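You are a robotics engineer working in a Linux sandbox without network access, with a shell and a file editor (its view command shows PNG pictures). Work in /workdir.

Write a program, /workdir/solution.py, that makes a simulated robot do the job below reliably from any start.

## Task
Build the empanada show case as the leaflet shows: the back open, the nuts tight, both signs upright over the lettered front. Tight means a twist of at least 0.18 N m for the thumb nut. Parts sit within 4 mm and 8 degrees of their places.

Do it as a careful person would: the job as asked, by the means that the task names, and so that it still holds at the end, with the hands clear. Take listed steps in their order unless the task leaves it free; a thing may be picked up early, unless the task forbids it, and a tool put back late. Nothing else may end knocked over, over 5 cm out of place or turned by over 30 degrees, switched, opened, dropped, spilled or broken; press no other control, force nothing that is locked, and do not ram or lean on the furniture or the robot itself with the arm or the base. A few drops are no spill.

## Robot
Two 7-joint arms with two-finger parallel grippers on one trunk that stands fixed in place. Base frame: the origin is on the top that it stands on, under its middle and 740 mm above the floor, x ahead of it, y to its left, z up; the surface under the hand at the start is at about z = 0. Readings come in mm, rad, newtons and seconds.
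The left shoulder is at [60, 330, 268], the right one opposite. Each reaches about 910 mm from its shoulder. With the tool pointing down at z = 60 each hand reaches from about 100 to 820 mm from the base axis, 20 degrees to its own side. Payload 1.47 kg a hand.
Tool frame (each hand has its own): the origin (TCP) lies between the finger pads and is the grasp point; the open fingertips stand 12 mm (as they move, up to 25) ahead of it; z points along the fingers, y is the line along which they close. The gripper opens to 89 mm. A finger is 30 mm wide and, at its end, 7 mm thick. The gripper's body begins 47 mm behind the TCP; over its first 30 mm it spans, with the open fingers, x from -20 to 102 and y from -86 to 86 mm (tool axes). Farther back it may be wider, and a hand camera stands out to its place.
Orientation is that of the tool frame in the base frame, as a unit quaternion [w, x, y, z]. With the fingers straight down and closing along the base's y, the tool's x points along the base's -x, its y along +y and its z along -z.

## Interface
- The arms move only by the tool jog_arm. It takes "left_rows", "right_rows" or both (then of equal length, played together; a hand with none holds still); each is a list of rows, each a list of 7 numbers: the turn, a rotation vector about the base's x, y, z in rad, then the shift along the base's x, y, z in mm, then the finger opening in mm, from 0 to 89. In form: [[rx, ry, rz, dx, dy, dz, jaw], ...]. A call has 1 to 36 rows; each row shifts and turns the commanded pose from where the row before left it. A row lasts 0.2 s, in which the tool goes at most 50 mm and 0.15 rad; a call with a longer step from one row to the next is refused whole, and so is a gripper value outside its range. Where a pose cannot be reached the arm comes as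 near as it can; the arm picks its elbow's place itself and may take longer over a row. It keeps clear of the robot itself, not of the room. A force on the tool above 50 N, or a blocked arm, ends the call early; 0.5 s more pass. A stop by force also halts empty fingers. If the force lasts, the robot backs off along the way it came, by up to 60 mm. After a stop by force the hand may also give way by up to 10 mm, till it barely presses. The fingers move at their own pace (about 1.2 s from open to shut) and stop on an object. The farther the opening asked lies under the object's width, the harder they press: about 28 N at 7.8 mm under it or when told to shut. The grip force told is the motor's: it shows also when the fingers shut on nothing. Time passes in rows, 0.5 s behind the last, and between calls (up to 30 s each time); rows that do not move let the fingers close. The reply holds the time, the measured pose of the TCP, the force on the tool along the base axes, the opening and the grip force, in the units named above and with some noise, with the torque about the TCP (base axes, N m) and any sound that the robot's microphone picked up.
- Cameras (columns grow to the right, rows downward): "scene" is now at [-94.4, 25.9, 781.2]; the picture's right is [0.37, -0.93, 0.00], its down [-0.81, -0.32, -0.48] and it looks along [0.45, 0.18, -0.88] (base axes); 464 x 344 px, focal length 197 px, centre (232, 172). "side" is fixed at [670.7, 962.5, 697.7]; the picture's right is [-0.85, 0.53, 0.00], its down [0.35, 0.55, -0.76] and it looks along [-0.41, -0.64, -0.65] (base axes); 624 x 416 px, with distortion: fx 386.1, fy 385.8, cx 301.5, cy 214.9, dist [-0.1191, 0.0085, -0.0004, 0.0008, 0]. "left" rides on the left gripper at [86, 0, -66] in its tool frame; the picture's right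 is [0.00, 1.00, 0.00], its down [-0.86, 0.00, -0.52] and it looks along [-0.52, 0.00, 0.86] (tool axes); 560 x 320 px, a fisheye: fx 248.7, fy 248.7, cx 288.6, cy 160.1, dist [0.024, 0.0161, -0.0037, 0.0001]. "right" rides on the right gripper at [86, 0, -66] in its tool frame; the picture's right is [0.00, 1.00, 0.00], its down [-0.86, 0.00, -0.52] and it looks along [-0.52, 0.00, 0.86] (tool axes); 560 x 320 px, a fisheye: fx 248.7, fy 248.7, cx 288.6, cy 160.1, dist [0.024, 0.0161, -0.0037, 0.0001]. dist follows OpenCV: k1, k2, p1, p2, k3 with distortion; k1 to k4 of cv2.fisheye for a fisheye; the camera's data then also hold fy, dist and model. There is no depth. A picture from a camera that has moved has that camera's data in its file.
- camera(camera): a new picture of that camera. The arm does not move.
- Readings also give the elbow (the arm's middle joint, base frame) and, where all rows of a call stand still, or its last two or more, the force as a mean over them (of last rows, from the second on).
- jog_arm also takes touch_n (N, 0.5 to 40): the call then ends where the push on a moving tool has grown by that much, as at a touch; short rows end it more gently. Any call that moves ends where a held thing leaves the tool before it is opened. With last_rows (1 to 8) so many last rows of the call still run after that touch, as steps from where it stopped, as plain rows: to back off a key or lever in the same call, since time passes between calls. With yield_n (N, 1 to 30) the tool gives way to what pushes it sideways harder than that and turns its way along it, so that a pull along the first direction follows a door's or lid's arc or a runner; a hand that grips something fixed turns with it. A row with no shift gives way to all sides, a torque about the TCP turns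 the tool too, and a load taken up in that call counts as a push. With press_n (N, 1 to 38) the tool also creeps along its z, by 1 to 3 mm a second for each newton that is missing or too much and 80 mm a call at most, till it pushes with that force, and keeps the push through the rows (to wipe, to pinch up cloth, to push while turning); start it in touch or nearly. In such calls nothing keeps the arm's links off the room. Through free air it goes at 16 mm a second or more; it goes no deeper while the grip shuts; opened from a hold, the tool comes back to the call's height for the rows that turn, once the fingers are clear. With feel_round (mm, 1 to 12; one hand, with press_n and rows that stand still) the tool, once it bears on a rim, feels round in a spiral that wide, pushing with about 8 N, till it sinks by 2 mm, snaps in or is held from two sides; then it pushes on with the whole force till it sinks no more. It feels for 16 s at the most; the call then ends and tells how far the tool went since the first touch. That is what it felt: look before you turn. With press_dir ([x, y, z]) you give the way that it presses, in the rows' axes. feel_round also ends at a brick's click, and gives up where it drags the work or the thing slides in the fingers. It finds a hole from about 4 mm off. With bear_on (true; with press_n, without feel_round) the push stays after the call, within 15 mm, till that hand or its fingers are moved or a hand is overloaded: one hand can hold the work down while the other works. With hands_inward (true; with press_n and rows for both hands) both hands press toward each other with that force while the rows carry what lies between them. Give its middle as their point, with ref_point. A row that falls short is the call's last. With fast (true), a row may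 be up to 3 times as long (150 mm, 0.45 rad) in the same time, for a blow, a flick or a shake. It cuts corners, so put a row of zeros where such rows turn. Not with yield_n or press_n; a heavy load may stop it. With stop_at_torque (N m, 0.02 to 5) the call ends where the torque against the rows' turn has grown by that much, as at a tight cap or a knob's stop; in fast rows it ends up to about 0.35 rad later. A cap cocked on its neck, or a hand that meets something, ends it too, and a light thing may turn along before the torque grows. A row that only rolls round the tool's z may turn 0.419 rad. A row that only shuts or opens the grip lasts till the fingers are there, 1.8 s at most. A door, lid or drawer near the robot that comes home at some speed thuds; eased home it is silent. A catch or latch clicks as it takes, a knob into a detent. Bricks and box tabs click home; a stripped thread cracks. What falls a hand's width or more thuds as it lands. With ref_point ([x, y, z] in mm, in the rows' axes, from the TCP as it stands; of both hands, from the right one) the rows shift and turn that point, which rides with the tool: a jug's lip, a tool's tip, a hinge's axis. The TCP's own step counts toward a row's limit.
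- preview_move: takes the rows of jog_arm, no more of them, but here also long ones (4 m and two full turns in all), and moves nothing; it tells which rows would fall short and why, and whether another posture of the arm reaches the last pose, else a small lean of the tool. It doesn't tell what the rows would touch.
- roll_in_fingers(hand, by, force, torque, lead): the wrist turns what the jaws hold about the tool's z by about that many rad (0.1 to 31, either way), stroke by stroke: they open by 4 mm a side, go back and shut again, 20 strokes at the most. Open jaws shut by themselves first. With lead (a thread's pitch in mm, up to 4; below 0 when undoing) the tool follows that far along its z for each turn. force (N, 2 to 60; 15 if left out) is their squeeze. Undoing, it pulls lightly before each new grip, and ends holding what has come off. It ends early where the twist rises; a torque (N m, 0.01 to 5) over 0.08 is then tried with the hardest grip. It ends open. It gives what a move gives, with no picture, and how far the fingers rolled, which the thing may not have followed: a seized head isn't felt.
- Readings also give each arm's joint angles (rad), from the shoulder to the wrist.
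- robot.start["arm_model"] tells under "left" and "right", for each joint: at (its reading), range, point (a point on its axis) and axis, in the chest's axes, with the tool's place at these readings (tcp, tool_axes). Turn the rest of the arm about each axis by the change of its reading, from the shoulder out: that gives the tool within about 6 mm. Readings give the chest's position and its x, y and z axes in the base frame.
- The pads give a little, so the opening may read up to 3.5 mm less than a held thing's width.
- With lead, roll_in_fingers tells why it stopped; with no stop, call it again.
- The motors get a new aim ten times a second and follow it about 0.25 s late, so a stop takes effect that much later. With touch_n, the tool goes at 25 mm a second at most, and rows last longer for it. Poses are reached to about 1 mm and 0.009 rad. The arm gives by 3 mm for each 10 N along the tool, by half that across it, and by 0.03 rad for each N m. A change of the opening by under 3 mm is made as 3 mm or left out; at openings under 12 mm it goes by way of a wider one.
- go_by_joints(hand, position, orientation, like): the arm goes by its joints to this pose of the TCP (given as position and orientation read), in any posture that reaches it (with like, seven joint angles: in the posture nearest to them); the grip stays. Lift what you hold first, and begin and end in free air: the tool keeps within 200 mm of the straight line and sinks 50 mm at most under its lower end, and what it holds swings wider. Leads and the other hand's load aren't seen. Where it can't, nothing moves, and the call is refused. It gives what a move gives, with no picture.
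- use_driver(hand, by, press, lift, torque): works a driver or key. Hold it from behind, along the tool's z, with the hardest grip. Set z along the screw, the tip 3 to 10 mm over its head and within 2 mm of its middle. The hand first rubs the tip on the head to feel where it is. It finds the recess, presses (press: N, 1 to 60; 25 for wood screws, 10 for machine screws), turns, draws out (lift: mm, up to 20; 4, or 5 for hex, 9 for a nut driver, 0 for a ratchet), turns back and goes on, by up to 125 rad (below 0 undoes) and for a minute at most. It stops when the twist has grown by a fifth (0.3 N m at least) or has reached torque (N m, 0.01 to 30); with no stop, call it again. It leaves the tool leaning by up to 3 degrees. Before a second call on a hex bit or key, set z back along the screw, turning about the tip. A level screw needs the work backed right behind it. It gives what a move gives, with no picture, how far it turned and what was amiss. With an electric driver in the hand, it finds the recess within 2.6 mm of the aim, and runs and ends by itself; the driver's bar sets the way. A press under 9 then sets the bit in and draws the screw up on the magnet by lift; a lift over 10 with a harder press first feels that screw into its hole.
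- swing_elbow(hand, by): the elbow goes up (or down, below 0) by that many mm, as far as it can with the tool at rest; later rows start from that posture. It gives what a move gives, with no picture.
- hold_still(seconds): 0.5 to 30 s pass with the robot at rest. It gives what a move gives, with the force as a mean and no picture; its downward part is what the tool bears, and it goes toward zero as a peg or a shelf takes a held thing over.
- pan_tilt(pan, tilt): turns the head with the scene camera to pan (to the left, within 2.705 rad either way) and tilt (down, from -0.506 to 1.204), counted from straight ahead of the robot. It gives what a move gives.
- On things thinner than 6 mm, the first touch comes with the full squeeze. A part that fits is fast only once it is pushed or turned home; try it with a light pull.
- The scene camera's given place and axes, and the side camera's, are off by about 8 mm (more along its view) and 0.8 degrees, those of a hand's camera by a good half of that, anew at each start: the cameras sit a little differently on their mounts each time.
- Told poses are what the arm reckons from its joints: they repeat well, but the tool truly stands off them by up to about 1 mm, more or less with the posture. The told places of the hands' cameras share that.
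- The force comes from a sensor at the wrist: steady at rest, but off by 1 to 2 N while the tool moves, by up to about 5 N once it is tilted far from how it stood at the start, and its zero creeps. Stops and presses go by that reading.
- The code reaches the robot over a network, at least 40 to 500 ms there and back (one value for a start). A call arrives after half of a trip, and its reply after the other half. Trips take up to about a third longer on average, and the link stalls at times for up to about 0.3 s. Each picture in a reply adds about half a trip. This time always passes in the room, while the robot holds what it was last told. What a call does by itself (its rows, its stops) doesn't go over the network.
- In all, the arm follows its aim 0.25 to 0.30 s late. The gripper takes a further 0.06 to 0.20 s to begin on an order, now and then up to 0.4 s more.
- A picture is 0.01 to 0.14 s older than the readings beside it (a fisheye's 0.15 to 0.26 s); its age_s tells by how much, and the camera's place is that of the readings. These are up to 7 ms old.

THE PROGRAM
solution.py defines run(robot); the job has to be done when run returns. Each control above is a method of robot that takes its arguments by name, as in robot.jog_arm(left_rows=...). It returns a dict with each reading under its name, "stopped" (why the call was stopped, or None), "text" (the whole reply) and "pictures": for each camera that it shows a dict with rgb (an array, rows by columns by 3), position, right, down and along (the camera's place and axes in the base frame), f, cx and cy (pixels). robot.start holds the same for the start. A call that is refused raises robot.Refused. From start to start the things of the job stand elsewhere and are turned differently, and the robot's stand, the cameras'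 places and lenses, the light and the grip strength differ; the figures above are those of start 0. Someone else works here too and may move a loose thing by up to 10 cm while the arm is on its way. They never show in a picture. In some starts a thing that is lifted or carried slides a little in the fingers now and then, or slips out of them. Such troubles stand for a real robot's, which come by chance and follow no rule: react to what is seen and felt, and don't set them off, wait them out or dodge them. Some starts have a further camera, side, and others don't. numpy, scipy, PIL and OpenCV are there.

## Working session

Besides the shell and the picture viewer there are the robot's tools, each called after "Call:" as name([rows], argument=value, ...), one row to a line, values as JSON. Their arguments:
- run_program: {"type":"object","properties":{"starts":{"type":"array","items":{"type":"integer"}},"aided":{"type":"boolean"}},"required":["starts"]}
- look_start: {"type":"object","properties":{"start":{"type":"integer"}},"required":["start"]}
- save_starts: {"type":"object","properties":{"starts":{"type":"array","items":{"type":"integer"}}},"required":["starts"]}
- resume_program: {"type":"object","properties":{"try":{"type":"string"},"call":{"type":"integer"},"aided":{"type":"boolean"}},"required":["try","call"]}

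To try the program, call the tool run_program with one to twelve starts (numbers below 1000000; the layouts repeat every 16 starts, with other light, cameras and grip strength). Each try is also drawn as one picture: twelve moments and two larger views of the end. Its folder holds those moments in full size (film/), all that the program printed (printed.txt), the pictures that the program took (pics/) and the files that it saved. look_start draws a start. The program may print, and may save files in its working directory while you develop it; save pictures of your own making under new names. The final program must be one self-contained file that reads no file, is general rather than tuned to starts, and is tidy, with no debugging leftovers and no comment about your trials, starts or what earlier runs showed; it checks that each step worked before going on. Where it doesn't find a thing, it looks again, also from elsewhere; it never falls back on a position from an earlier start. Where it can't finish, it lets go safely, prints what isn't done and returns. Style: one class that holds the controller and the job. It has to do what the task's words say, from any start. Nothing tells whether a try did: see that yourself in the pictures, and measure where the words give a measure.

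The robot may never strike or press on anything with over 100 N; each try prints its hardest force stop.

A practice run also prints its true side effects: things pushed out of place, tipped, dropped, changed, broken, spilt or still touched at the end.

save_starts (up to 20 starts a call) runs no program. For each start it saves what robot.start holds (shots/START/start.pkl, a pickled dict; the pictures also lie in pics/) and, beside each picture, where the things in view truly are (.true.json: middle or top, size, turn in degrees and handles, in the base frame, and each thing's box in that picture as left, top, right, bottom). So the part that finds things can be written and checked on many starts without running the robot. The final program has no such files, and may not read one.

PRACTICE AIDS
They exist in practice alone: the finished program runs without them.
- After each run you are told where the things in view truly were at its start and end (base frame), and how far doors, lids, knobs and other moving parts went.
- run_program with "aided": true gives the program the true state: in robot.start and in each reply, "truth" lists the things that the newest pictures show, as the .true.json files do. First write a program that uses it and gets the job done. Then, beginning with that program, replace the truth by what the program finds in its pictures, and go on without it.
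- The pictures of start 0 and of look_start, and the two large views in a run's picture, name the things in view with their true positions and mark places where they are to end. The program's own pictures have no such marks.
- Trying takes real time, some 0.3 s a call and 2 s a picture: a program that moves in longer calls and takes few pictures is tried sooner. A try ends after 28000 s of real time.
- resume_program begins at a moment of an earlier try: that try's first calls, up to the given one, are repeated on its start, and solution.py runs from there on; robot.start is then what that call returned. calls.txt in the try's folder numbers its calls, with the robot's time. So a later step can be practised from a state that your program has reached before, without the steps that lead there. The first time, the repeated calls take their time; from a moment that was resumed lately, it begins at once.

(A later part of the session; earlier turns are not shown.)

Call:
run_program(starts=[136,137,138,139,140,141,142,143,144,145,146,148], aided=true)

```text
start 136: the program ran to its end; ended at 717 s after 320 calls; force stops 1, the hardest at 50 N; side effects: none; picture: runs/039_start136/film.png
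truly, at the start (base frame, mm): show case base middle [414.0, 203.0, 84.0], turned -92.0 degrees; tea light middle [299.0, 2.0, 8.0], turned -80.0 degrees; tea light middle [398.0, 35.0, 8.0], turned -62.0 degrees; warming tray middle [385.0, -123.0, 10.0], turned -109.0 degrees; slotted post middle [123.0, -12.0, 68.0], turned -58.0 degrees; slotted post middle [154.0, -63.0, 68.0], turned -58.0 degrees; slotted post middle [186.0, -114.0, 68.0], turned -58.0 degrees; slotted post middle [218.0, -165.0, 68.0], turned -58.0 degrees; long pane middle [254.0, 542.0, 67.0], turned -97.0 degrees; short pane middle [203.0, 503.0, 67.0], turned -97.0 degrees; short pane middle [170.0, 597.0, 67.0], turned -97.0 degrees; show case roof middle [454.0, 499.0, 17.0], turned -91.0 degrees; black flavour sign middle [180.0, 91.0, 30.0], turned -83.0 degrees; yellow flavour sign middle [227.0, 97.0, 30.0], turned -83.0 degrees; thumb nut middle [267.0, 228.0, 7.0], turned -79.0 degrees; thumb nut middle [229.0, 304.0, 7.0], turned -60.0 degrees
truly, at the end (base frame, mm): show case base middle [414.0, 203.0, 84.0], turned -92.0 degrees; tea light middle [299.0, 2.0, 8.0], turned -80.0 degrees; tea light middle [398.0, 35.0, 8.0], turned -62.0 degrees; warming tray middle [385.0, -123.0, 10.0], turned -109.0 degrees; slotted post middle [123.0, -12.0, 68.0], turned -58.0 degrees; slotted post middle [154.0, -63.0, 68.0], turned -58.0 degrees; slotted post middle [186.0, -114.0, 68.0], turned -58.0 degrees; slotted post middle [218.0, -165.0, 68.0], turned -58.0 degrees; long pane middle [115.0, 592.0, 67.0], turned -99.0 degrees; short pane middle [378.0, 595.0, 15.0], turned -106.0 degrees; short pane middle [32.0, 650.0, 67.0], turned -99.0 degrees; show case roof middle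 [455.0, 498.0, 17.0], turned -91.0 degrees; black flavour sign middle [180.0, 91.0, 30.0], turned -83.0 degrees; yellow flavour sign middle [227.0, 97.0, 30.0], turned -83.0 degrees; thumb nut middle [267.0, 228.0, 7.0], turned -79.0 degrees; thumb nut middle [229.0, 304.0, 7.0], turned -60.0 degrees
OK short pane
OK long pane
ace in ([(parts, pose())] if isinstance(parts, str) else parts)])
    return _nx.concatenate(arrs, 0, dtype=dtype, casting=casting)
           ~~~~~~~~~~~~~~~^^^^^^^^^^^^^^^^^^^^^^^^^^^^^^^^^^^^^^^
ValueError: need at least one array to concatenate

built 0
end 716.1 []

start 137: the program ran to its end; ended at 1049 s after 541 calls; force stops 0; side effects: none; picture: runs/039_start137/film.png
truly, at the start (base frame, mm): show case base middle [399.0, 226.0, 84.0], turned -100.0 degrees; tea light middle [288.0, 12.0, 8.0], turned -91.0 degrees; tea light middle [471.0, 15.0, 8.0], turned -75.0 degrees; warming tray middle [416.0, -127.0, 10.0], turned -59.0 degrees; slotted post middle [176.0, -55.0, 68.0], turned -78.0 degrees; slotted post middle [188.0, -114.0, 68.0], turned -78.0 degrees; slotted post middle [200.0, -173.0, 68.0], turned -78.0 degrees; slotted post middle [212.0, -231.0, 68.0], turned -78.0 degrees; long pane middle [234.0, 547.0, 67.0], turned -65.0 degrees; short pane middle [212.0, 487.0, 67.0], turned -65.0 degrees; short pane middle [133.0, 551.0, 67.0], turned -65.0 degrees; show case roof middle [443.0, 542.0, 17.0], turned -96.0 degrees; black flavour sign middle [184.0, 102.0, 30.0], turned -85.0 degrees; yellow flavour sign middle [232.0, 106.0, 30.0], turned -85.0 degrees; thumb nut middle [258.0, 307.0, 7.0], turned -60.0 degrees; thumb nut middle [128.0, 250.0, 7.0], turned -74.0 degrees
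truly, at the end (base frame, mm): show case base middle [399.0, 226.0, 84.0], turned -100.0 degrees; tea light middle [288.0, 12.0, 8.0], turned -91.0 degrees; tea light middle [471.0, 15.0, 8.0], turned -75.0 degrees; warming tray middle [416.0, -127.0, 10.0], turned -59.0 degrees; slotted post middle [320.0, 137.0, 87.0], turned 80.0 degrees; slotted post middle [442.0, 116.0, 87.0], turned -9.0 degrees; slotted post middle [476.0, 316.0, 87.0], turned -10.0 degrees; slotted post middle [356.0, 338.0, 87.0], turned 80.0 degrees; long pane middle [234.0, 547.0, 67.0], turned -65.0 degrees; short pane middle [212.0, 487.0, 67.0], turned -65.0 degrees; short pane middle [133.0, 551.0, 67.0], turned -65.0 degrees; show case roof middle [443.0, 542.0, 17.0], turned -96.0 degrees; black flavour sign middle [184.0, 102.0, 30.0], turned -85.0 degrees; yellow flavour sign middle [232.0, 106.0, 30.0], turned -85.0 degrees; thumb nut middle [258.0, 307.0, 7.0], turned -60.0 degrees; thumb nut middle [128.0, 250.0, 7.0], turned -74.0 degrees
post: the post left the fingers
post: the fingers met something at the post
post: the post left the fingers
post: the post left the fingers
post: the post left the fingers
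built 4
end 1048.0 ['post']

start 138: the program ran to its end; ended at 1017 s after 588 calls; force stops 0; side effects: none; picture: runs/039_start138/film.png
truly, at the start (base frame, mm): show case base middle [390.0, 171.0, 84.0], turned -101.0 degrees; tea light middle [270.0, -39.0, 8.0], turned -85.0 degrees; tea light middle [339.0, -7.0, 8.0], turned -66.0 degrees; warming tray middle [421.0, -172.0, 10.0], turned -63.0 degrees; slotted post middle [166.0, -83.0, 68.0], turned -123.0 degrees; slotted post middle [133.0, -133.0, 68.0], turned -123.0 degrees; slotted post middle [100.0, -183.0, 68.0], turned -123.0 degrees; slotted post middle [68.0, -233.0, 68.0], turned -123.0 degrees; long pane middle [250.0, 479.0, 67.0], turned -88.0 degrees; short pane middle [207.0, 432.0, 67.0], turned -88.0 degrees; short pane middle [159.0, 521.0, 67.0], turned -88.0 degrees; show case roof middle [439.0, 464.0, 17.0], turned -61.0 degrees; black flavour sign middle [168.0, 60.0, 30.0], turned -109.0 degrees; yellow flavour sign middle [214.0, 45.0, 30.0], turned -109.0 degrees; thumb nut middle [251.0, 265.0, 7.0], turned -94.0 degrees; thumb nut middle [178.0, 289.0, 7.0], turned -111.0 degrees
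truly, at the end (base frame, mm): show case base middle [390.0, 171.0, 84.0], turned -101.0 degrees; tea light middle [270.0, -39.0, 8.0], turned -85.0 degrees; tea light middle [339.0, -7.0, 8.0], turned -66.0 degrees; warming tray middle [421.0, -172.0, 10.0], turned -63.0 degrees; slotted post middle [166.0, -83.0, 68.0], turned -123.0 degrees; slotted post middle [133.0, -133.0, 68.0], turned -123.0 degrees; slotted post middle [100.0, -183.0, 68.0], turned -123.0 degrees; slotted post middle [68.0, -233.0, 68.0], turned -123.0 degrees; long pane middle [266.0, 464.0, 76.0], turned -90.0 degrees; short pane middle [191.0, 420.0, 65.0], turned -90.0 degrees; short pane middle [173.0, 505.0, 67.0], turned -90.0 degrees; show case roof middle [439.0, 464.0, 17.0], turned -61.0 degrees; black flavour sign middle [168.0, 60.0, 30.0], turned -109.0 degrees; yellow flavour sign middle [214.0, 45.0, 30.0], turned -109.0 degrees; thumb nut middle [251.0, 265.0, 7.0], turned -94.0 degrees; thumb nut middle [178.0, 289.0, 7.0], turned -111.0 degrees
OK short pane
long pane: the long pane found no way in
OK long pane
short pane: the short pane found no way in
short pane: the fingers met something at the short pane
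short pane: the fingers missed the short pane
short pane: the fingers missed the short pane
short pane: the fingers missed the short pane
short pane: the fingers missed the short pane
GAVE UP the short pane is not in place
built 0
end 1017.4 []

start 139: the program ran to its end; ended at 1492 s after 760 calls; force stops 0; side effects: none; picture: runs/039_start139/film.png
truly, at the start (base frame, mm): show case base middle [358.0, 229.0, 84.0], turned -88.0 degrees; tea light middle [271.0, 40.0, 8.0], turned -80.0 degrees; tea light middle [355.0, 36.0, 8.0], turned -94.0 degrees; warming tray middle [342.0, -82.0, 10.0], turned -102.0 degrees; slotted post middle [210.0, -76.0, 68.0], turned -125.0 degrees; slotted post middle [176.0, -125.0, 68.0], turned -125.0 degrees; slotted post middle [142.0, -175.0, 68.0], turned -125.0 degrees; slotted post middle [108.0, -224.0, 68.0], turned -125.0 degrees; long pane middle [201.0, 524.0, 67.0], turned -99.0 degrees; short pane middle [150.0, 487.0, 67.0], turned -99.0 degrees; short pane middle [118.0, 582.0, 67.0], turned -99.0 degrees; show case roof middle [459.0, 507.0, 17.0], turned -93.0 degrees; black flavour sign middle [141.0, 74.0, 30.0], turned -128.0 degrees; yellow flavour sign middle [179.0, 45.0, 30.0], turned -128.0 degrees; thumb nut middle [62.0, 245.0, 7.0], turned -99.0 degrees; thumb nut middle [197.0, 300.0, 7.0], turned -88.0 degrees
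truly, at the end (base frame, mm): show case base middle [358.0, 229.0, 84.0], turned -88.0 degrees; tea light middle [271.0, 40.0, 8.0], turned -80.0 degrees; tea light middle [348.0, 33.0, 8.0], turned -82.0 degrees; warming tray middle [379.0, 21.0, 22.0], turned -91.0 degrees; slotted post middle [210.0, -76.0, 68.0], turned -125.0 degrees; slotted post middle [176.0, -125.0, 68.0], turned -125.0 degrees; slotted post middle [142.0, -175.0, 68.0], turned -125.0 degrees; slotted post middle [108.0, -224.0, 68.0], turned -125.0 degrees; long pane middle [201.0, 524.0, 67.0], turned -99.0 degrees; short pane middle [150.0, 487.0, 67.0], turned -99.0 degrees; short pane middle [118.0, 582.0, 67.0], turned -99.0 degrees; show case roof middle [459.0, 507.0, 17.0], turned -93.0 degrees; black flavour sign middle [210.0, 146.0, 22.0], turned 90.0 degrees; yellow flavour sign middle [179.0, 44.0, 30.0], turned -128.0 degrees; thumb nut middle [62.0, 245.0, 7.0], turned -99.0 degrees; thumb nut middle [197.0, 300.0, 7.0], turned -88.0 degrees
tray: the arm could not reach
tray: the arm could not reach
tray: the arm could not reach
tray: the arm could not reach
tray: the arm could not reach
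tray: the arm could not reach
GAVE UP tray 
black sign: the black sign left the fingers
black sign: the sign met no roof
black sign: the sign met no roof
black sign: the black sign would not go in
black sign: the sign met no roof
black sign: the sign met no roof
black sign: the black sign would not go in
black sign: the sign met no roof
black sign: the sign met no roof
black sign: the black sign would not go in
black sign: the sign met no roof
black sign: the sign met no roof
black sign: the black sign would not go in
black sign: the sign met no roof
black sign: the sign met no roof
black sign: the black sign would not go in
GAVE UP black sign 
built 0
end 1491.9 []

start 140: the program ran to its end; ended at 1286 s after 666 calls; force stops 0; side effects: none; picture: runs/039_start140/film.png
truly, at the start (base frame, mm): show case base middle [404.0, 237.0, 84.0], turned -88.0 degrees; tea light middle [270.0, 126.0, 8.0], turned -109.0 degrees; tea light middle [312.0, 62.0, 8.0], turned -85.0 degrees; warming tray middle [388.0, -97.0, 10.0], turned -120.0 degrees; slotted post middle [216.0, -44.0, 68.0], turned -96.0 degrees; slotted post middle [210.0, -104.0, 68.0], turned -96.0 degrees; slotted post middle [203.0, -163.0, 68.0], turned -96.0 degrees; slotted post middle [197.0, -223.0, 68.0], turned -96.0 degrees; long pane middle [222.0, 521.0, 67.0], turned -79.0 degrees; short pane middle [186.0, 468.0, 67.0], turned -79.0 degrees; short pane middle [125.0, 549.0, 67.0], turned -79.0 degrees; show case roof middle [384.0, 515.0, 17.0], turned -95.0 degrees; black flavour sign middle [154.0, 107.0, 30.0], turned -83.0 degrees; yellow flavour sign middle [202.0, 112.0, 30.0], turned -83.0 degrees; thumb nut middle [194.0, 355.0, 7.0], turned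 -118.0 degrees; thumb nut middle [259.0, 196.0, 7.0], turned -83.0 degrees
truly, at the end (base frame, mm): show case base middle [404.0, 237.0, 84.0], turned -88.0 degrees; tea light middle [270.0, 126.0, 8.0], turned -109.0 degrees; tea light middle [312.0, 62.0, 8.0], turned -85.0 degrees; warming tray middle [388.0, -97.0, 10.0], turned -120.0 degrees; slotted post middle [216.0, -44.0, 68.0], turned -96.0 degrees; slotted post middle [210.0, -104.0, 68.0], turned -96.0 degrees; slotted post middle [203.0, -163.0, 68.0], turned -96.0 degrees; slotted post middle [197.0, -223.0, 68.0], turned -96.0 degrees; long pane middle [102.0, 615.0, 57.0], turned -80.0 degrees; short pane middle [187.0, 468.0, 67.0], turned 100.0 degrees; short pane middle [130.0, 550.0, 67.0], turned -80.0 degrees; show case roof middle [386.0, 514.0, 17.0], turned -95.0 degrees; black flavour sign middle [154.0, 107.0, 30.0], turned -83.0 degrees; yellow flavour sign middle [202.0, 112.0, 30.0], turned -83.0 degrees; thumb nut middle [194.0, 355.0, 7.0], turned -118.0 degrees; thumb nut middle [259.0, 196.0, 7.0], turned -83.0 degrees
OK short pane
long pane: no long pane is in sight
long pane: no long pane is in sight
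long pane: no long pane is in sight
long pane: no long pane is in sight
long pane: no long pane is in sight
long pane: no long pane is in sight
GAVE UP the long pane is not in place
built 0
end 1285.7 []

start 141: the program ran to its end; ended at 746 s after 435 calls; force stops 0; side effects: none; picture: runs/039_start141/film.png
truly, at the start (base frame, mm): show case base middle [369.0, 212.0, 84.0], turned -98.0 degrees; tea light middle [266.0, 29.0, 8.0], turned -97.0 degrees; tea light middle [440.0, 36.0, 8.0], turned -90.0 degrees; warming tray middle [369.0, -135.0, 10.0], turned -97.0 degrees; slotted post middle [221.0, -75.0, 68.0], turned -85.0 degrees; slotted post middle [226.0, -135.0, 68.0], turned -85.0 degrees; slotted post middle [231.0, -195.0, 68.0], turned -85.0 degrees; slotted post middle [237.0, -255.0, 68.0], turned -85.0 degrees; long pane middle [285.0, 581.0, 67.0], turned -88.0 degrees; short pane middle [242.0, 535.0, 67.0], turned -88.0 degrees; short pane middle [194.0, 624.0, 67.0], turned -88.0 degrees; show case roof middle [444.0, 514.0, 17.0], turned -75.0 degrees; black flavour sign middle [140.0, 100.0, 30.0], turned -79.0 degrees; yellow flavour sign middle [187.0, 110.0, 30.0], turned -79.0 degrees; thumb nut middle [147.0, 373.0, 7.0], turned -71.0 degrees; thumb nut middle [205.0, 336.0, 7.0], turned -68.0 degrees
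truly, at the end (base frame, mm): 
post: the post left the fingers
post: the post left the fingers
post: the post left the fingers
post: the post left the fingers
built 4
end 746.1 ['post']

start 142: the program ran to its end; ended at 386 s after 176 calls; force stops 0; side effects: none; picture: runs/039_start142/film.png
truly, at the start (base frame, mm): show case base middle [396.0, 210.0, 84.0], turned -91.0 degrees; tea light middle [287.0, 32.0, 8.0], turned -79.0 degrees; tea light middle [347.0, 27.0, 8.0], turned -97.0 degrees; warming tray middle [377.0, -118.0, 10.0], turned -97.0 degrees; slotted post middle [173.0, -43.0, 68.0], turned -77.0 degrees; slotted post middle [187.0, -101.0, 68.0], turned -77.0 degrees; slotted post middle [200.0, -160.0, 68.0], turned -77.0 degrees; slotted post middle [214.0, -218.0, 68.0], turned -77.0 degrees; long pane middle [227.0, 537.0, 67.0], turned -88.0 degrees; short pane middle [183.0, 491.0, 67.0], turned -88.0 degrees; short pane middle [135.0, 579.0, 67.0], turned -88.0 degrees; show case roof middle [450.0, 537.0, 17.0], turned -65.0 degrees; black flavour sign middle [173.0, 83.0, 30.0], turned -99.0 degrees; yellow flavour sign middle [221.0, 76.0, 30.0], turned -99.0 degrees; thumb nut middle [133.0, 265.0, 7.0], turned -51.0 degrees; thumb nut middle [257.0, 369.0, 7.0], turned -104.0 degrees
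truly, at the end (base frame, mm): show case base middle [396.0, 210.0, 84.0], turned -91.0 degrees; tea light middle [287.0, 32.0, 8.0], turned -79.0 degrees; tea light middle [347.0, 27.0, 8.0], turned -97.0 degrees; warming tray middle [377.0, -118.0, 10.0], turned -97.0 degrees; slotted post middle [173.0, -43.0, 68.0], turned -77.0 degrees; slotted post middle [187.0, -101.0, 68.0], turned -77.0 degrees; slotted post middle [200.0, -160.0, 68.0], turned -77.0 degrees; slotted post middle [214.0, -218.0, 68.0], turned -77.0 degrees; long pane middle [228.0, 537.0, 67.0], turned -88.0 degrees; short pane middle [-52.0, 628.0, 2.0], turned -95.0 degrees; short pane middle [140.0, 579.0, 67.0], turned -88.0 degrees; show case roof middle [450.0, 537.0, 17.0], turned -65.0 degrees; black flavour sign middle [173.0, 83.0, 30.0], turned -99.0 degrees; yellow flavour sign middle [221.0, 76.0, 30.0], turned -99.0 degrees; thumb nut middle [133.0, 265.0, 7.0], turned -51.0 degrees; thumb nut middle [257.0, 369.0, 7.0], turned -104.0 degrees
short pane: the short pane left the fingers
ace in ([(parts, pose())] if isinstance(parts, str) else parts)])
    return _nx.concatenate(arrs, 0, dtype=dtype, casting=casting)
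           ~~~~~~~~~~~~~~~^^^^^^^^^^^^^^^^^^^^^^^^^^^^^^^^^^^^^^^
ValueError: need at least one array to concatenate

built 0
end 385.8 []

start 143: the program ran to its end; ended at 1184 s after 770 calls; force stops 0; side effects: none; picture: runs/039_start143/film.png
truly, at the start (base frame, mm): show case base middle [399.0, 220.0, 84.0], turned -96.0 degrees; tea light middle [446.0, 40.0, 8.0], turned -88.0 degrees; tea light middle [357.0, 33.0, 8.0], turned -100.0 degrees; warming tray middle [414.0, -92.0, 10.0], turned -95.0 degrees; slotted post middle [207.0, -43.0, 68.0], turned -115.0 degrees; slotted post middle [182.0, -97.0, 68.0], turned -115.0 degrees; slotted post middle [156.0, -152.0, 68.0], turned -115.0 degrees; slotted post middle [131.0, -206.0, 68.0], turned -115.0 degrees; long pane middle [236.0, 524.0, 67.0], turned -108.0 degrees; short pane middle [180.0, 496.0, 67.0], turned -108.0 degrees; short pane middle [165.0, 595.0, 67.0], turned -108.0 degrees; show case roof middle [470.0, 523.0, 17.0], turned -92.0 degrees; black flavour sign middle [196.0, 102.0, 30.0], turned -122.0 degrees; yellow flavour sign middle [237.0, 77.0, 30.0], turned -122.0 degrees; thumb nut middle [218.0, 366.0, 7.0], turned -122.0 degrees; thumb nut middle [252.0, 248.0, 7.0], turned -115.0 degrees
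truly, at the end (base frame, mm): show case base middle [399.0, 220.0, 84.0], turned -96.0 degrees; tea light middle [446.0, 40.0, 8.0], turned -88.0 degrees; tea light middle [357.0, 33.0, 8.0], turned -100.0 degrees; warming tray middle [399.0, 218.0, 63.0], turned -96.0 degrees; slotted post middle [207.0, -43.0, 68.0], turned -115.0 degrees; slotted post middle [182.0, -97.0, 68.0], turned -115.0 degrees; slotted post middle [156.0, -152.0, 68.0], turned -115.0 degrees; slotted post middle [131.0, -206.0, 68.0], turned -115.0 degrees; long pane middle [236.0, 524.0, 67.0], turned -108.0 degrees; short pane middle [180.0, 496.0, 67.0], turned -108.0 degrees; short pane middle [165.0, 595.0, 67.0], turned -108.0 degrees; show case roof middle [470.0, 523.0, 17.0], turned -92.0 degrees; black flavour sign middle [171.0, 110.0, 15.0], turned 148.0 degrees; yellow flavour sign middle [359.0, -32.0, 22.0], turned -90.0 degrees; thumb nut middle [218.0, 366.0, 7.0], turned -122.0 degrees; thumb nut middle [252.0, 248.0, 7.0], turned -115.0 degrees
black sign: the black sign left the fingers
black sign: the arm could not reach
black sign: the arm could not reach
black sign: the arm could not reach
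black sign: the arm could not reach
black sign: the arm could not reach
GAVE UP black sign 
yellow sign: the yellow sign left the fingers
yellow sign: the sign met no roof
yellow sign: the sign met no roof
yellow sign: the yellow sign would not go in
yellow sign: the sign met no roof
yellow sign: the sign met no roof
yellow sign: the yellow sign would not go in
yellow sign: the sign met no roof
yellow sign: the sign met no roof
yellow sign: the yellow sign would not go in
yellow sign: the sign met no roof
yellow sign: the sign met no roof
yellow sign: the yellow sign would not go in
yellow sign: the sign met no roof
yellow sign: the sign met no roof
yellow sign: the yellow sign would not go in
GAVE UP yellow sign 
built 1
end 1184.1 ['tray']

start 144: the program ran to its end; ended at 232 s after 120 calls; force stops 0; side effects: none; picture: runs/039_start144/film.png
truly, at the start (base frame, mm): show case base middle [400.0, 195.0, 84.0], turned -93.0 degrees; tea light middle [331.0, 29.0, 8.0], turned -100.0 degrees; tea light middle [449.0, 29.0, 8.0], turned -87.0 degrees; warming tray middle [391.0, -110.0, 10.0], turned -112.0 degrees; slotted post middle [130.0, -38.0, 68.0], turned -79.0 degrees; slotted post middle [141.0, -97.0, 68.0], turned -79.0 degrees; slotted post middle [152.0, -156.0, 68.0], turned -79.0 degrees; slotted post middle [164.0, -215.0, 68.0], turned -79.0 degrees; long pane middle [208.0, 504.0, 67.0], turned -121.0 degrees; short pane middle [146.0, 488.0, 67.0], turned -121.0 degrees; short pane middle [154.0, 589.0, 67.0], turned -121.0 degrees; show case roof middle [456.0, 511.0, 17.0], turned -103.0 degrees; black flavour sign middle [189.0, 78.0, 30.0], turned -63.0 degrees; yellow flavour sign middle [232.0,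 100.0, 30.0], turned -63.0 degrees; thumb nut middle [102.0, 246.0, 7.0], turned -112.0 degrees; thumb nut middle [252.0, 221.0, 7.0], turned -89.0 degrees
truly, at the end (base frame, mm): show case base middle [400.0, 195.0, 84.0], turned -93.0 degrees; tea light middle [331.0, 29.0, 8.0], turned -100.0 degrees; tea light middle [449.0, 29.0, 8.0], turned -87.0 degrees; warming tray middle [391.0, -110.0, 10.0], turned -112.0 degrees; slotted post middle [130.0, -38.0, 68.0], turned -79.0 degrees; slotted post middle [141.0, -97.0, 68.0], turned -79.0 degrees; slotted post middle [152.0, -156.0, 68.0], turned -79.0 degrees; slotted post middle [164.0, -215.0, 68.0], turned -79.0 degrees; long pane middle [209.0, 503.0, 67.0], turned -121.0 degrees; short pane middle [-55.0, 623.0, 2.0], turned 106.0 degrees; short pane middle [155.0, 588.0, 67.0], turned -121.0 degrees; show case roof middle [456.0, 511.0, 17.0], turned -103.0 degrees; black flavour sign middle [189.0, 78.0, 30.0], turned -63.0 degrees; yellow flavour sign middle [232.0, 100.0, 30.0], turned -63.0 degrees; thumb nut middle [102.0, 246.0, 7.0], turned -112.0 degrees; thumb nut middle [252.0, 221.0, 7.0], turned -89.0 degrees
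ace in ([(parts, pose())] if isinstance(parts, str) else parts)])
    return _nx.concatenate(arrs, 0, dtype=dtype, casting=casting)
           ~~~~~~~~~~~~~~~^^^^^^^^^^^^^^^^^^^^^^^^^^^^^^^^^^^^^^^
ValueError: need at least one array to concatenate

built 0
end 232.2 []

start 145: the program ran to its end; ended at 583 s after 270 calls; force stops 0; side effects: none; picture: runs/039_start145/film.png
truly, at the start (base frame, mm): show case base middle [408.0, 194.0, 84.0], turned -88.0 degrees; tea light middle [199.0, 137.0, 8.0], turned -112.0 degrees; tea light middle [381.0, 16.0, 8.0], turned -93.0 degrees; warming tray middle [361.0, -121.0, 10.0], turned -92.0 degrees; slotted post middle [89.0, 91.0, 68.0], turned -90.0 degrees; slotted post middle [89.0, 31.0, 68.0], turned -90.0 degrees; slotted post middle [89.0, -29.0, 68.0], turned -90.0 degrees; slotted post middle [89.0, -89.0, 68.0], turned -90.0 degrees; long pane middle [233.0, 557.0, 67.0], turned -69.0 degrees; short pane middle [207.0, 499.0, 67.0], turned -69.0 degrees; short pane middle [133.0, 566.0, 67.0], turned -69.0 degrees; show case roof middle [448.0, 516.0, 17.0], turned -124.0 degrees; black flavour sign middle [192.0, 32.0, 30.0], turned -113.0 degrees; yellow flavour sign middle [237.0, 13.0, 30.0], turned -113.0 degrees; thumb nut middle [205.0, 353.0, 7.0], turned -90.0 degrees; thumb nut middle [160.0, 291.0, 7.0], turned -99.0 degrees
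truly, at the end (base frame, mm): show case base middle [408.0, 194.0, 84.0], turned -88.0 degrees; tea light middle [199.0, 137.0, 8.0], turned -112.0 degrees; tea light middle [381.0, 16.0, 8.0], turned -93.0 degrees; warming tray middle [361.0, -121.0, 10.0], turned -92.0 degrees; slotted post middle [292.0, -34.0, 12.0], turned 171.0 degrees; slotted post middle [89.0, 31.0, 68.0], turned -84.0 degrees; slotted post middle [89.0, -29.0, 68.0], turned -90.0 degrees; slotted post middle [89.0, -89.0, 68.0], turned -90.0 degrees; long pane middle [233.0, 557.0, 67.0], turned -69.0 degrees; short pane middle [207.0, 499.0, 67.0], turned -69.0 degrees; short pane middle [133.0, 566.0, 67.0], turned -69.0 degrees; show case roof middle [448.0, 516.0, 17.0], turned -124.0 degrees; black flavour sign middle [191.0, 33.0, 30.0], turned -114.0 degrees; yellow flavour sign middle [236.0, 13.0, 30.0], turned -113.0 degrees; thumb nut middle [205.0, 353.0, 7.0], turned -90.0 degrees; thumb nut middle [160.0, 291.0, 7.0], turned -99.0 degrees
post: the post left the fingers
post: the post is not where it was
post: the post left the fingers
post: the arm could not reach
post: the arm could not reach
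post: the arm could not reach
GAVE UP post 
post: the arm could not reach
post: the arm could not reach
post: the arm could not reach
post: the arm could not reach
post: the arm could not reach
post: the arm could not reach
GAVE UP post 
post: the arm could not reach
post: the arm could not reach
post: the arm could not reach
post: the arm could not reach
post: the arm could not reach
post: the arm could not reach
GAVE UP post 
post: the arm could not reach
post: the arm could not reach
post: the arm could not reach
post: the arm could not reach
post: the arm could not reach
post: the arm could not reach
GAVE UP post 
built 0
end 582.8 []

start 146: the program ran to its end; ended at 1221 s after 656 calls; force stops 0; side effects: none; picture: runs/039_start146/film.png
truly, at the start (base frame, mm): show case base middle [390.0, 235.0, 84.0], turned -84.0 degrees; tea light middle [250.0, 164.0, 8.0], turned -72.0 degrees; tea light middle [263.0, 29.0, 8.0], turned -104.0 degrees; warming tray middle [375.0, -147.0, 10.0], turned -57.0 degrees; slotted post middle [189.0, -9.0, 68.0], turned -93.0 degrees; slotted post middle [187.0, -69.0, 68.0], turned -93.0 degrees; slotted post middle [184.0, -129.0, 68.0], turned -93.0 degrees; slotted post middle [181.0, -189.0, 68.0], turned -93.0 degrees; long pane middle [241.0, 539.0, 67.0], turned -108.0 degrees; short pane middle [184.0, 510.0, 67.0], turned -108.0 degrees; short pane middle [168.0, 609.0, 67.0], turned -108.0 degrees; show case roof middle [444.0, 520.0, 17.0], turned -97.0 degrees; black flavour sign middle [133.0, 99.0, 30.0], turned -78.0 degrees; yellow flavour sign middle [179.0, 109.0, 30.0], turned -78.0 degrees; thumb nut middle [94.0, 250.0, 7.0], turned -89.0 degrees; thumb nut middle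 [256.0, 362.0, 7.0], turned -75.0 degrees
truly, at the end (base frame, mm): show case base middle [390.0, 235.0, 84.0], turned -84.0 degrees; tea light middle [250.0, 164.0, 8.0], turned -72.0 degrees; tea light middle [263.0, 29.0, 8.0], turned -104.0 degrees; warming tray middle [375.0, -147.0, 10.0], turned -57.0 degrees; slotted post middle [189.0, -9.0, 68.0], turned -93.0 degrees; slotted post middle [187.0, -69.0, 68.0], turned -93.0 degrees; slotted post middle [184.0, -129.0, 68.0], turned -93.0 degrees; slotted post middle [181.0, -189.0, 68.0], turned -93.0 degrees; long pane middle [209.0, 549.0, 28.0], turned -110.0 degrees; short pane middle [306.0, 733.0, 2.0], turned -115.0 degrees; short pane middle [162.0, 657.0, 67.0], turned -110.0 degrees; show case roof middle [444.0, 520.0, 17.0], turned -97.0 degrees; black flavour sign middle [133.0, 99.0, 30.0], turned -78.0 degrees; yellow flavour sign middle [179.0, 109.0, 30.0], turned -78.0 degrees; thumb nut middle [94.0, 250.0, 7.0], turned -89.0 degrees; thumb nut middle [256.0, 362.0, 7.0], turned -75.0 degrees
short pane: row 19 steps farther than a row can; nothing moved
short pane: row 19 steps farther than a row can; nothing moved
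short pane: row 19 steps farther than a row can; nothing moved
short pane: row 19 steps farther than a row can; nothing moved
short pane: row 19 steps farther than a row can; nothing moved
short pane: row 19 steps farther than a row can; nothing moved
GAVE UP the short pane is not in place
long pane: the long pane found no way in
long pane: the long pane found no way in
long pane: the long pane found no way in
long pane: the fingers met something at the long pane
long pane: the fingers missed the long pane
long pane: the fingers missed the long pane
GAVE UP the long pane is not in place
built 0
end 1220.7 []

start 148: the program ran to its end; ended at 391 s after 189 calls; force stops 0; side effects: none; picture: runs/039_start148/film.png
truly, at the start (base frame, mm): show case base middle [388.0, 212.0, 84.0], turned -80.0 degrees; tea light middle [274.0, 28.0, 8.0], turned -95.0 degrees; tea light middle [468.0, 32.0, 8.0], turned -98.0 degrees; warming tray middle [364.0, -116.0, 10.0], turned -96.0 degrees; slotted post middle [195.0, -62.0, 68.0], turned -75.0 degrees; slotted post middle [210.0, -120.0, 68.0], turned -75.0 degrees; slotted post middle [225.0, -178.0, 68.0], turned -75.0 degrees; slotted post middle [240.0, -236.0, 68.0], turned -75.0 degrees; long pane middle [195.0, 554.0, 67.0], turned -64.0 degrees; short pane middle [174.0, 494.0, 67.0], turned -64.0 degrees; short pane middle [94.0, 554.0, 67.0], turned -64.0 degrees; show case roof middle [501.0, 510.0, 17.0], turned -119.0 degrees; black flavour sign middle [134.0, 104.0, 30.0], turned -79.0 degrees; yellow flavour sign middle [181.0, 113.0, 30.0], turned -79.0 degrees; thumb nut middle [237.0, 314.0, 7.0], turned -78.0 degrees; thumb nut middle [181.0, 366.0, 7.0], turned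 -85.0 degrees
truly, at the end (base frame, mm): show case base middle [388.0, 212.0, 84.0], turned -80.0 degrees; tea light middle [274.0, 28.0, 8.0], turned -95.0 degrees; tea light middle [468.0, 32.0, 8.0], turned -98.0 degrees; warming tray middle [364.0, -116.0, 10.0], turned -96.0 degrees; slotted post middle [195.0, -62.0, 68.0], turned -75.0 degrees; slotted post middle [210.0, -120.0, 68.0], turned -75.0 degrees; slotted post middle [225.0, -178.0, 68.0], turned -75.0 degrees; slotted post middle [240.0, -236.0, 68.0], turned -75.0 degrees; long pane middle [-43.0, 591.0, 6.0], turned 65.0 degrees; short pane middle [-48.0, 619.0, 2.0], turned 85.0 degrees; short pane middle [72.0, 503.0, 67.0], turned -54.0 degrees; show case roof middle [501.0, 510.0, 17.0], turned -119.0 degrees; black flavour sign middle [134.0, 104.0, 30.0], turned -79.0 degrees; yellow flavour sign middle [181.0, 113.0, 30.0], turned -79.0 degrees; thumb nut middle [237.0, 314.0, 7.0], turned -78.0 degrees; thumb nut middle [181.0, 366.0, 7.0], turned -85.0 degrees
short pane: the arm could not reach
short pane: the arm could not reach
short pane: the arm could not reach
short pane: the arm could not reach
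short pane: the arm could not reach
short pane: the arm could not reach
GAVE UP the short pane is not in place
ace in ([(parts, pose())] if isinstance(parts, str) else parts)])
    return _nx.concatenate(arrs, 0, dtype=dtype, casting=casting)
           ~~~~~~~~~~~~~~~^^^^^^^^^^^^^^^^^^^^^^^^^^^^^^^^^^^^^^^
ValueError: need at least one array to concatenate

built 0
end 391.2 []
```

```bash
cd /workdir; ./lg runs/039_start144/log.txt | awk '/ scoop/{p=1} p' | cut -c1-200; ./lg runs/039_start148/log.txt | awk '/ scoop/{p=1} p' | cut -c1-260 | head -32
```

```text
 172.9 scoop short pane [-13.3 580.9 2. ] normal [0. -0. -1.]
 172.9 drag
 191.7 1 [8.8 441.2 324.9] tw131 e407 w 0.0 F [0. 0.1 0.2] T [-0.02,0.0,0.01]
 194.2 go_b [-199.9 600.9 314.8] tw46 e561 w 0.0 F [0.8 -0.2 0.3] T [0.01,0.08,0.01]
 196.2 7 [-199.6 600.8 50. ] tw46 e558 w 0.0 F [0.2 -0.1 0.6] T [0.01,0.03,0.0]
 200.0 12 t3 [-200.4 600.3 15.5] tw46 e549 w 0.0 F [0.1 0. 0.4] T [0.0,0.0,0.01]
 206.4 36 t3 [-94.9 599.7 15.5] tw60 e561 w 0.0 F [-1.2 -0.4 0.1] T [0.03,-0.04,0.0] stop 28: TOUCH
 207.5 1 [-105.1 599.8 15.4] tw59 e561 w 0.0 F [0.2 -0.1 0.5] T [0.02,0.04,0.01]
 212.6 8 [-104.8 600. 314.9] tw59 e544 w 0.0 F [-0.1 -0.1 0.3] T [0.01,-0.02,0.0]
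 214.9 go_b [-13.5 580.7 315.2] tw132 e517 w 0.0 F [0.1 -0.1 0.1] T [0.02,0.02,0.0]
 214.9 chose [-13.3 580.9 27.5] slant 0 twist 132 room 61 berth 133 strain 0
 217.0 7 [-13. 580.7 57.9] tw132 e561 w 50.1 F [-0.1 -0.5 0.4] T [0.07,-0.01,0.0]
 220.1 13 t3 [-13.3 581.9 27. ] tw132 e566 w 50.1 F [-0.1 0. 1.1] T [0.03,-0.05,-0.01] stop 12: TOUCH
 228.0 36 {'press_n': 6} [-53.5 620.8 27. ] tw-21 e563 w 50.4 F [-0.8 -1.5 6.5] T [-0.04,-0.01,0.06]
 230.3 8 [-53.4 619.2 312.8] tw-21 e537 w 50.1 F [-0.5 0.1 0.9] T [-0.03,-0.08,0.0]
 231.1 1 [-52.6 620.9 314.5] tw-21 e539 w 50.1 F [-0.4 -0.2 0.3] T [0.03,-0.07,-0.01]
 232.2 PRINT ace in ([(parts,pose())] if isinstance(parts,str) else parts)])
 return _nx.concatenate(arrs,0,dtype=dtype,casting=casting)
 ~~~~~~~~~~~~~~~^^^^^^^^^^^^^^^^^^^^^^^^^^^^^^^^^^^^^^^
ValueError: need at least one array to concatenate

 232.2 END wall 461 {'jog_arm': 118,'go_by_joints': 79,'hold_still': 29,'camera': 53,'preview_move': 0,'swing_elbow': 1}
 175.9 scoop short pane [265. 563.6 6.5] normal [0.1 0. 1. ]
 175.9 drag
 194.8 1 [110.4 497.6 324.6] tw130 e454 w 0.0 F [0.2 0. 0.1] T [0.0,0.04,-0.01]
 197.5 go_b [-200.1 600.2 314.8] tw46 e561 w 0.0 F [0.5 -0.1 0.3] T [0.02,0.07,0.0]
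 199.6 7 [-199.5 600.4 49.8] tw46 e558 w 0.0 F [0.3 -0.2 0.2] T [0.03,0.04,0.01]
 202.7 12 t3 [-200.1 600.1 15. ] tw46 e549 w 0.0 F [0.3 -0.1 0. ] T [0.02,0.04,0.0]
 209.0 36 t3 [-94.5 600.8 15. ] tw60 e561 w 0.0 F [-0.6 0.1 0.1] T [0.03,0.05,0.0] stop 28: TOUCH
 210.4 1 [-104.4 599.9 14.7] tw59 e560 w 0.0 F [0.5 -0.1 0.1] T [0.02,0.08,-0.01]
 210.4 PRINT short pane: the arm could not reach
 216.4 1 [-104.3 599.8 14.7] tw59 e560 w 30.1 F [0.6 -0.1 0.1] T [0.02,0.08,0.0]
 218.6 8 [-104.6 599.6 314.8] tw59 e544 w 30.1 F [0.4 -0.2 -0.1] T [0.03,0.06,-0.02]
 218.6 scoop short pane [265. 563.6 6.5] normal [0.1 0. 1. ]
 218.6 drag
 218.6 PRINT short pane: the arm could not reach
 224.5 1 [-104.8 599.8 314.9] tw58 e544 w 30.1 F [0.3 -0.2 -0.1] T [0.02,0.04,0.0]
 224.5 scoop short pane [265. 563.6 6.5] normal [0.1 0. 1. ]
 224.5 drag
 224.5 PRINT short pane: the arm could not reach
 230.8 1 [-104.8 599.8 314.9] tw58 e544 w 30.1 F [0.5 -0.2 -0.2] T [0.02,0.06,0.0]
 230.8 scoop short pane [265. 563.6 6.5] normal [0.1 0. 1. ]
 230.8 drag
 230.8 PRINT short pane: the arm could not reach
 236.6 1 [-104.8 599.8 314.9] tw58 e544 w 30.1 F [0.5 -0.2 -0.1] T [0.02,0.07,0.0]
 236.6 scoop short pane [265. 563.6 6.5] normal [0.1 0. 1. ]
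 236.6 drag
 236.6 PRINT short pane: the arm could not reach
 242.8 1 [-104.8 599.8 314.9] tw58 e544 w 30.1 F [0.5 -0.1 -0.1] T [0.01,0.07,-0.01]
 242.8 scoop short pane [265. 563.6 6.5] normal [0.1 0. 1. ]
 242.8 drag
 242.8 PRINT short pane: the arm could not reach
 242.8 PRINT GAVE UP the short pane is not in place
 251.8 1 [-104.8 599.8 314.9] tw58 e544 w 30.1 F [0.5 -0.1 -0.1] T [0.01,0.06,0.0]
```

```bash
cd /workdir && ./lg runs/039_start136/log.txt | grep -v -E " go_b | prev " | awk '/DROP/{p=1} p' | cut -c1-220 | head -90
```

```text
 135.9 DROP short pane [80.1 567. 205. ]
 137.7 4 [80.2 566.6 205.4] tw-2 e492 w 8.0 F [0.1 0.2 0.4] T [-0.05,0.01,0.01] heard: thud
 139.4 1 [80.2 566.6 205.3] tw-2 e492 w 0.0 F [0.2 0.3 0.3] T [-0.06,0.03,0.01]
 141.2 1 [80.2 566.6 205.4] tw-2 e492 w 30.0 F [0.4 0.2 0.3] T [-0.05,0.05,0.01]
 142.8 3 [84.4 566.6 315.9] tw-1 e495 w 30.0 F [0. 0.5 0.4] T [-0.07,0.0,0.0]
 142.8 survey short pane v13
 178.4 fit#48 base v19 q0.78 [413.8 202.6] d [-0.1 0.1 0. ] vs truth [-0.2 -0.4 -84. ] -0.5 z0 tilt 0/0
 178.4 seek short pane [75.8 567.6 101.1]
 184.1 1 [380.3 0.5 369.8] tw46 e566 w 88.5 F [-0.1 0.1 0.1] T [-0.02,0.0,0.01]
 222.2 rummage#0 short pane v20+8 15s [79.6 565.3 58.8] [248.9 512. 77.8] [232.2 510.5 86.1]
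 222.2 any#74 q0.67 [78.5 566.2 56.7] vs truth [-0.5 -0.8 -2.3] -0.2 z0 tilt 0/1
 222.2 any#66 q0.67 [78.2 566.1 56.7] vs truth [-0.8 -0.9 -2.3] -0.1 z0 tilt 0/1
 222.2 stock short pane [78.5 566.2 59. ] z axis [-0. 0. 1.] vs truth [-0.5 -0.8 0. ] -0.2 z0 tilt 0/0
 222.2 scoop short pane [78.5 566.2 59. ] normal [1. -0.1 0. ]
 244.1 chose [82.5 603.4 111. ] slant 0 twist -1 room 25 berth 158 strain 0
 246.4 4 [82.4 603.1 156.4] tw-1 e538 w 36.1 F [0.3 0. 0.2] T [-0.01,0.05,0.0]
 250.8 16 t3 [83. 603.7 110.9] tw-1 e550 w 36.1 F [0.5 0.1 0.3] T [-0.03,0.08,0.01]
 252.9 1 [83. 603.9 111.1] tw-1 e550 w 4.2 F [0.4 0.3 0.2] T [-0.02,0.09,0.01]
 255.1 6 [82.7 603.8 141.2] tw-1 e541 w 4.2 F [0.5 0.2 -0.7] T [-0.02,0.07,0.01]
 257.5 7 [82.1 603.7 400.3] tw-2 e534 w 4.2 F [0.1 0. -0.6] T [0.0,0.02,0.0]
 257.5 stand short pane 
 266.2 30 [296.9 -88.3 400.4] tw16 e554 w 4.2 F [0.2 -0.1 -0.5] T [-0.02,0.0,0.0]
 266.2 chose [296.5 -88.1 111. ] slant 0 twist 15 room 32 berth 151 strain 0
 270.0 7 [296. -88.3 156.6] tw16 e538 w 4.2 F [0.3 0.2 -0.3] T [-0.07,0.04,0.0]
 273.9 17 t2 [296.9 -88.9 111.2] tw16 e523 w 4.2 F [0.1 0.4 0.6] T [-0.07,0.03,0.0] stop 14: TOUCH
 275.7 1 [296.6 -88.7 111.2] tw16 e524 w 12.9 F [0.4 0.1 0.2] T [-0.03,0.05,0.0]
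 278.0 7 [269.1 -62.1 104.7] tw17 e539 w 12.9 F [0.3 0.4 0. ] T [-0.07,0.04,0.01]
 280.0 1 [269.4 -62.3 104.8] tw17 e539 w 4.2 F [0.4 0.3 0.2] T [-0.03,0.02,0.01]
 282.1 6 [270.1 -62. 314.6] tw17 e551 w 4.2 F [0.2 -0.3 -0.6] T [0.04,0.01,0.0]
 282.1 stand short pane ('pane rack',45,0)
 287.8 22 [204.8 501.5 314.9] tw33 e491 w 4.2 F [0.1 0.3 -0.7] T [-0.06,0.02,0.0]
 289.1 swin {'by': 200} [205.1 501.5 314.9] tw33 e491 [-1.049,-0.899,0.108,2.485,0.086,1.555,0.464] w 4.2 F [0.4 0.2 -0.8] T [-0.04,0.06,0.0] left hand out of reach,approached as far as the arm can: row 1
 289.1 chose [205. 501.9 113. ] slant 0 twist 33 room 4 berth 110 strain 0
 291.5 4 [204.8 501.4 158.4] tw33 e495 w 4.2 F [0.4 -0.1 -0.6] T [-0.01,0.06,0.0]
 295.7 16 t3 [204.7 501.7 113.4] tw33 e513 w 4.2 F [0.4 0.3 -0.7] T [-0.07,0.06,0.0]
 297.1 5 t2 [204.9 502. 112.9] tw33 e514 w 4.2 F [0.1 -0.1 0.7] T [0.01,0.06,0.01] stop 2: TOUCH
 298.8 1 [204.9 502. 112.8] tw33 e514 w 30.0 F [0.5 0. -0.1] T [-0.01,0.07,0.01]
 300.2 2 [204.5 501.3 143.3] tw33 e499 w 30.0 F [0.1 0.2 0. ] T [-0.05,0.01,0.0]
 302.3 5 [205. 501.5 315. ] tw33 e491 w 30.0 F [0.4 0.1 -0.2] T [-0.03,0.05,0.0]
 302.3 PRINT OK short pane
 302.3 ===== long pane
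 302.3 take long pane [255. 541.2 8. ] slant 0 ('pane rack',0,45)
 303.9 chose [255. 541.2 113. ] slant 0 twist 36 room 4 berth 160 strain 0
 306.0 fit#78 long pane v28 q0.76 [254.6 541.7] d [-0.5 0.5 -0.2] vs truth [0.6 -0.3 0. ] -0.0 z8 tilt 0/0
 308.6 4 [254.1 541.4 166.6] tw36 e543 w 30.0 F [0.3 0.4 -0.1] T [-0.07,0.03,0.01]
 310.1 fit#79 long pane v29 q0.71 [255. 540.9] d [0.4 -0.8 -0.3] vs truth [1. -1.1 0. ] -0.3 z8 tilt 0/0
 312.1 1 [254.6 540.2 166.3] tw36 e542 w 30.0 F [0.4 0.2 0. ] T [-0.03,0.06,0.01]
 315.2 11 t5 [254.8 540.4 114.1] tw36 e554 w 30.0 F [0.4 0.2 -0.1] T [-0.04,0.06,0.01]
 317.2 1 [254.8 540.4 114.1] tw36 e554 w 4.2 F [0.3 0.2 -0.2] T [-0.03,0.06,0.04]
 319.2 5 [255.2 540.7 140.2] tw36 e548 w 4.2 F [0.7 0.4 -1.3] T [-0.07,0.1,0.01]
 321.2 5 [254.8 540.2 316.1] tw36 e531 w 4.2 F [0.2 0.5 -0.6] T [-0.07,0.03,0.01]
 323.6 7 [229.7 697.2 315.8] tw18 e564 w 4.2 F [0.7 0.2 -1.5] T [-0.04,0.11,0.0]
 326.1 3 [230.6 697.5 205.2] tw18 e565 w 4.2 F [0.5 0.3 -1.1] T [-0.04,0.07,0.01]
 326.1 DROP long pane [230.1 697. 205. ]
 328.0 4 [230.6 697.4 205.2] tw18 e565 w 8.0 F [0.5 0.2 -0.1] T [-0.03,0.07,0.0]
 329.4 1 [230.6 697.4 205.2] tw18 e565 w 0.0 F [0.5 0. 0. ] T [-0.01,0.06,0.01]
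 331.2 1 [230.6 697.4 205.1] tw18 e565 w 30.0 F [0.4 0. 0. ] T [0.0,0.06,0.01]
 332.8 3 [217. 698. 315.9] tw16 e562 w 30.0 F [0.3 0.2 -0.1] T [-0.03,0.04,-0.01]
 332.8 survey long pane v30
 367.6 fit#80 base v36 q0.77 [413.7 202.4] d [0.2 -0.1 0. ] vs truth [-0.3 -0.6 -84. ] -0.4 z0 tilt 0/0
 367.6 seek long pane [242.7 696. 101.8]
 374.8 1 [380. -0.7 370.5] tw46 e566 w 88.9 F [0.3 -0.1 -0.2] T [0.0,0.04,0.02]
 411.3 rummage#1 long pane v37+8 44s [284.7 710.9 16.6] [280.3 683.4 21.6] [288.1 739.3 13. ]
 411.3 any#106 q0.90 [284.4 711.4 17.2] vs truth [0.4 -0.6 0.2] 0.1 z0 tilt 90/90
 411.3 any#98 q0.90 [284.4 711.4 17.2] vs truth [0.4 -0.6 0.2] 0.1 z0 tilt 90/90
 411.3 stock long pane [284.4 711.4 17.2] z axis [-1. 0.1 0. ] vs truth [0.4 -0.6 0.2] 0.1 z0 tilt 90/90
 411.3 TILTED long pane [284.0,712.0,17.0] case [-503.6 -151.3 17. ] 90 [0.0,34.0]
 411.3 scoop long pane [284.4 711.4 17.2] normal [0. 0.2 1. ]
 441.8 chose [316.5 611.9 40.9] slant 50 twist -27 room 15 berth 235 strain 0
 444.1 3 [364.7 531.7 233. ] tw-13 e565 w 27.0 F [-0.2 -0.2 -0.6] T [0.07,0.02,-0.1]
 445.9 3 [349.3 557.7 151.9] tw-18 e562 w 23.6 F [0.2 -0.1 -0.3] T [0.03,0.02,-0.06]
 447.4 2 [335.9 578. 82. ] tw-22 e550 w 23.6 F [-0.1 -0.1 -0.3] T [0.03,0.01,-0.08]
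 448.5 1 [334.1 582.3 70.3] tw-22 e546 w 23.6 F [0.3 -0.2 -0.2] T [0.04,0.02,-0.06]
 452.8 16 t3 [316.2 611.6 41.2] tw-27 e537 w 23.6 F [0.2 -0.4 -0.2] T [0.04,0.02,-0.07]
 454.4 1 [316.7 611.5 41.9] tw-27 e536 w 16.3 F [0.1 -0.1 1.8] T [0.62,0.25,-0.1]
 458.1 13 [304.8 655.6 147.1] tw-32 e562 w 4.2 F [0. -0.2 -1.1] T [0.05,-0.01,-0.13]
 459.4 1 [305. 655.5 147.1] tw-32 e562 w 4.2 F [0.2 0.1 -1. ] T [0.03,0.03,-0.07]
 461.6 6 [305.1 655.8 177.9] tw-33 e565 w 4.2 F [0.1 -0.3 -1.6] T [-0.01,0.01,-0.08]
 464.0 7 [368.3 551.2 400. ] tw-15 e565 w 4.2 F [-0.1 -0.4 -1.5] T [-0.01,-0.02,-0.11]
 464.0 stand long pane 
 470.3 10 [356.2 548.6 399.1] tw-45 e488 w 4.2 F [0. -0.5 -1. ] T [0.02,0.09,0.0]
 471.9 swin {'by': 200} [356.4 548.5 399.9] tw-45 e503 [-0.316,-0.836,-0.127,2.457,-0.463,0.976,-0.517] w 4.2 F [0.1 -0.4 -1.2] T [0.02,0.08,0.01] left hand out of reach,approached as far as the arm can: row 1
 475.0 10 [342.6 545.2 400.3] tw-84 e457 w 4.2 F [0.1 -0.4 -1.3] T [0.08,0.08,0.05]
 477.2 swin {'by': 200} [343.2 545.2 399.5] tw-84 e545 [-0.929,-0.552,-0.117,2.217,0.637,1.435,-2.018] w 4.2 F [-0.2 -0.4 -1. ] T [0.09,0.05,0.07] left hand out of reach,approached as far as the arm can: row 1
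 480.2 10 [331.1 541.4 400.4] tw-128 e551 w 4.2 F [0.3 -0.3 -0.8] T [0.14,-0.02,-0.02]
 480.2 chose [330. 541.8 107. ] slant 55 twist -128 room 53 berth 236 strain 0
 482.4 3 [330.4 541.6 317.2] tw-128 e551 w 4.2 F [0.1 -0.5 -0.7] T [0.17,-0.04,0.0]
 484.0 3 [330.6 541.3 234.5] tw-128 e544 w 4.2 F [0.1 -0.5 -1.2] T [0.1,-0.04,0.0]
 485.5 2 [330.4 541.6 164.4] tw-128 e531 w 4.2 F [0. -0.4 -0.9] T [0.12,-0.06,0.03]
 486.7 1 [330.2 541.1 151.7] tw-128 e529 w 4.2 F [0.3 -0.5 -0.9] T [0.14,-0.04,-0.01]
```

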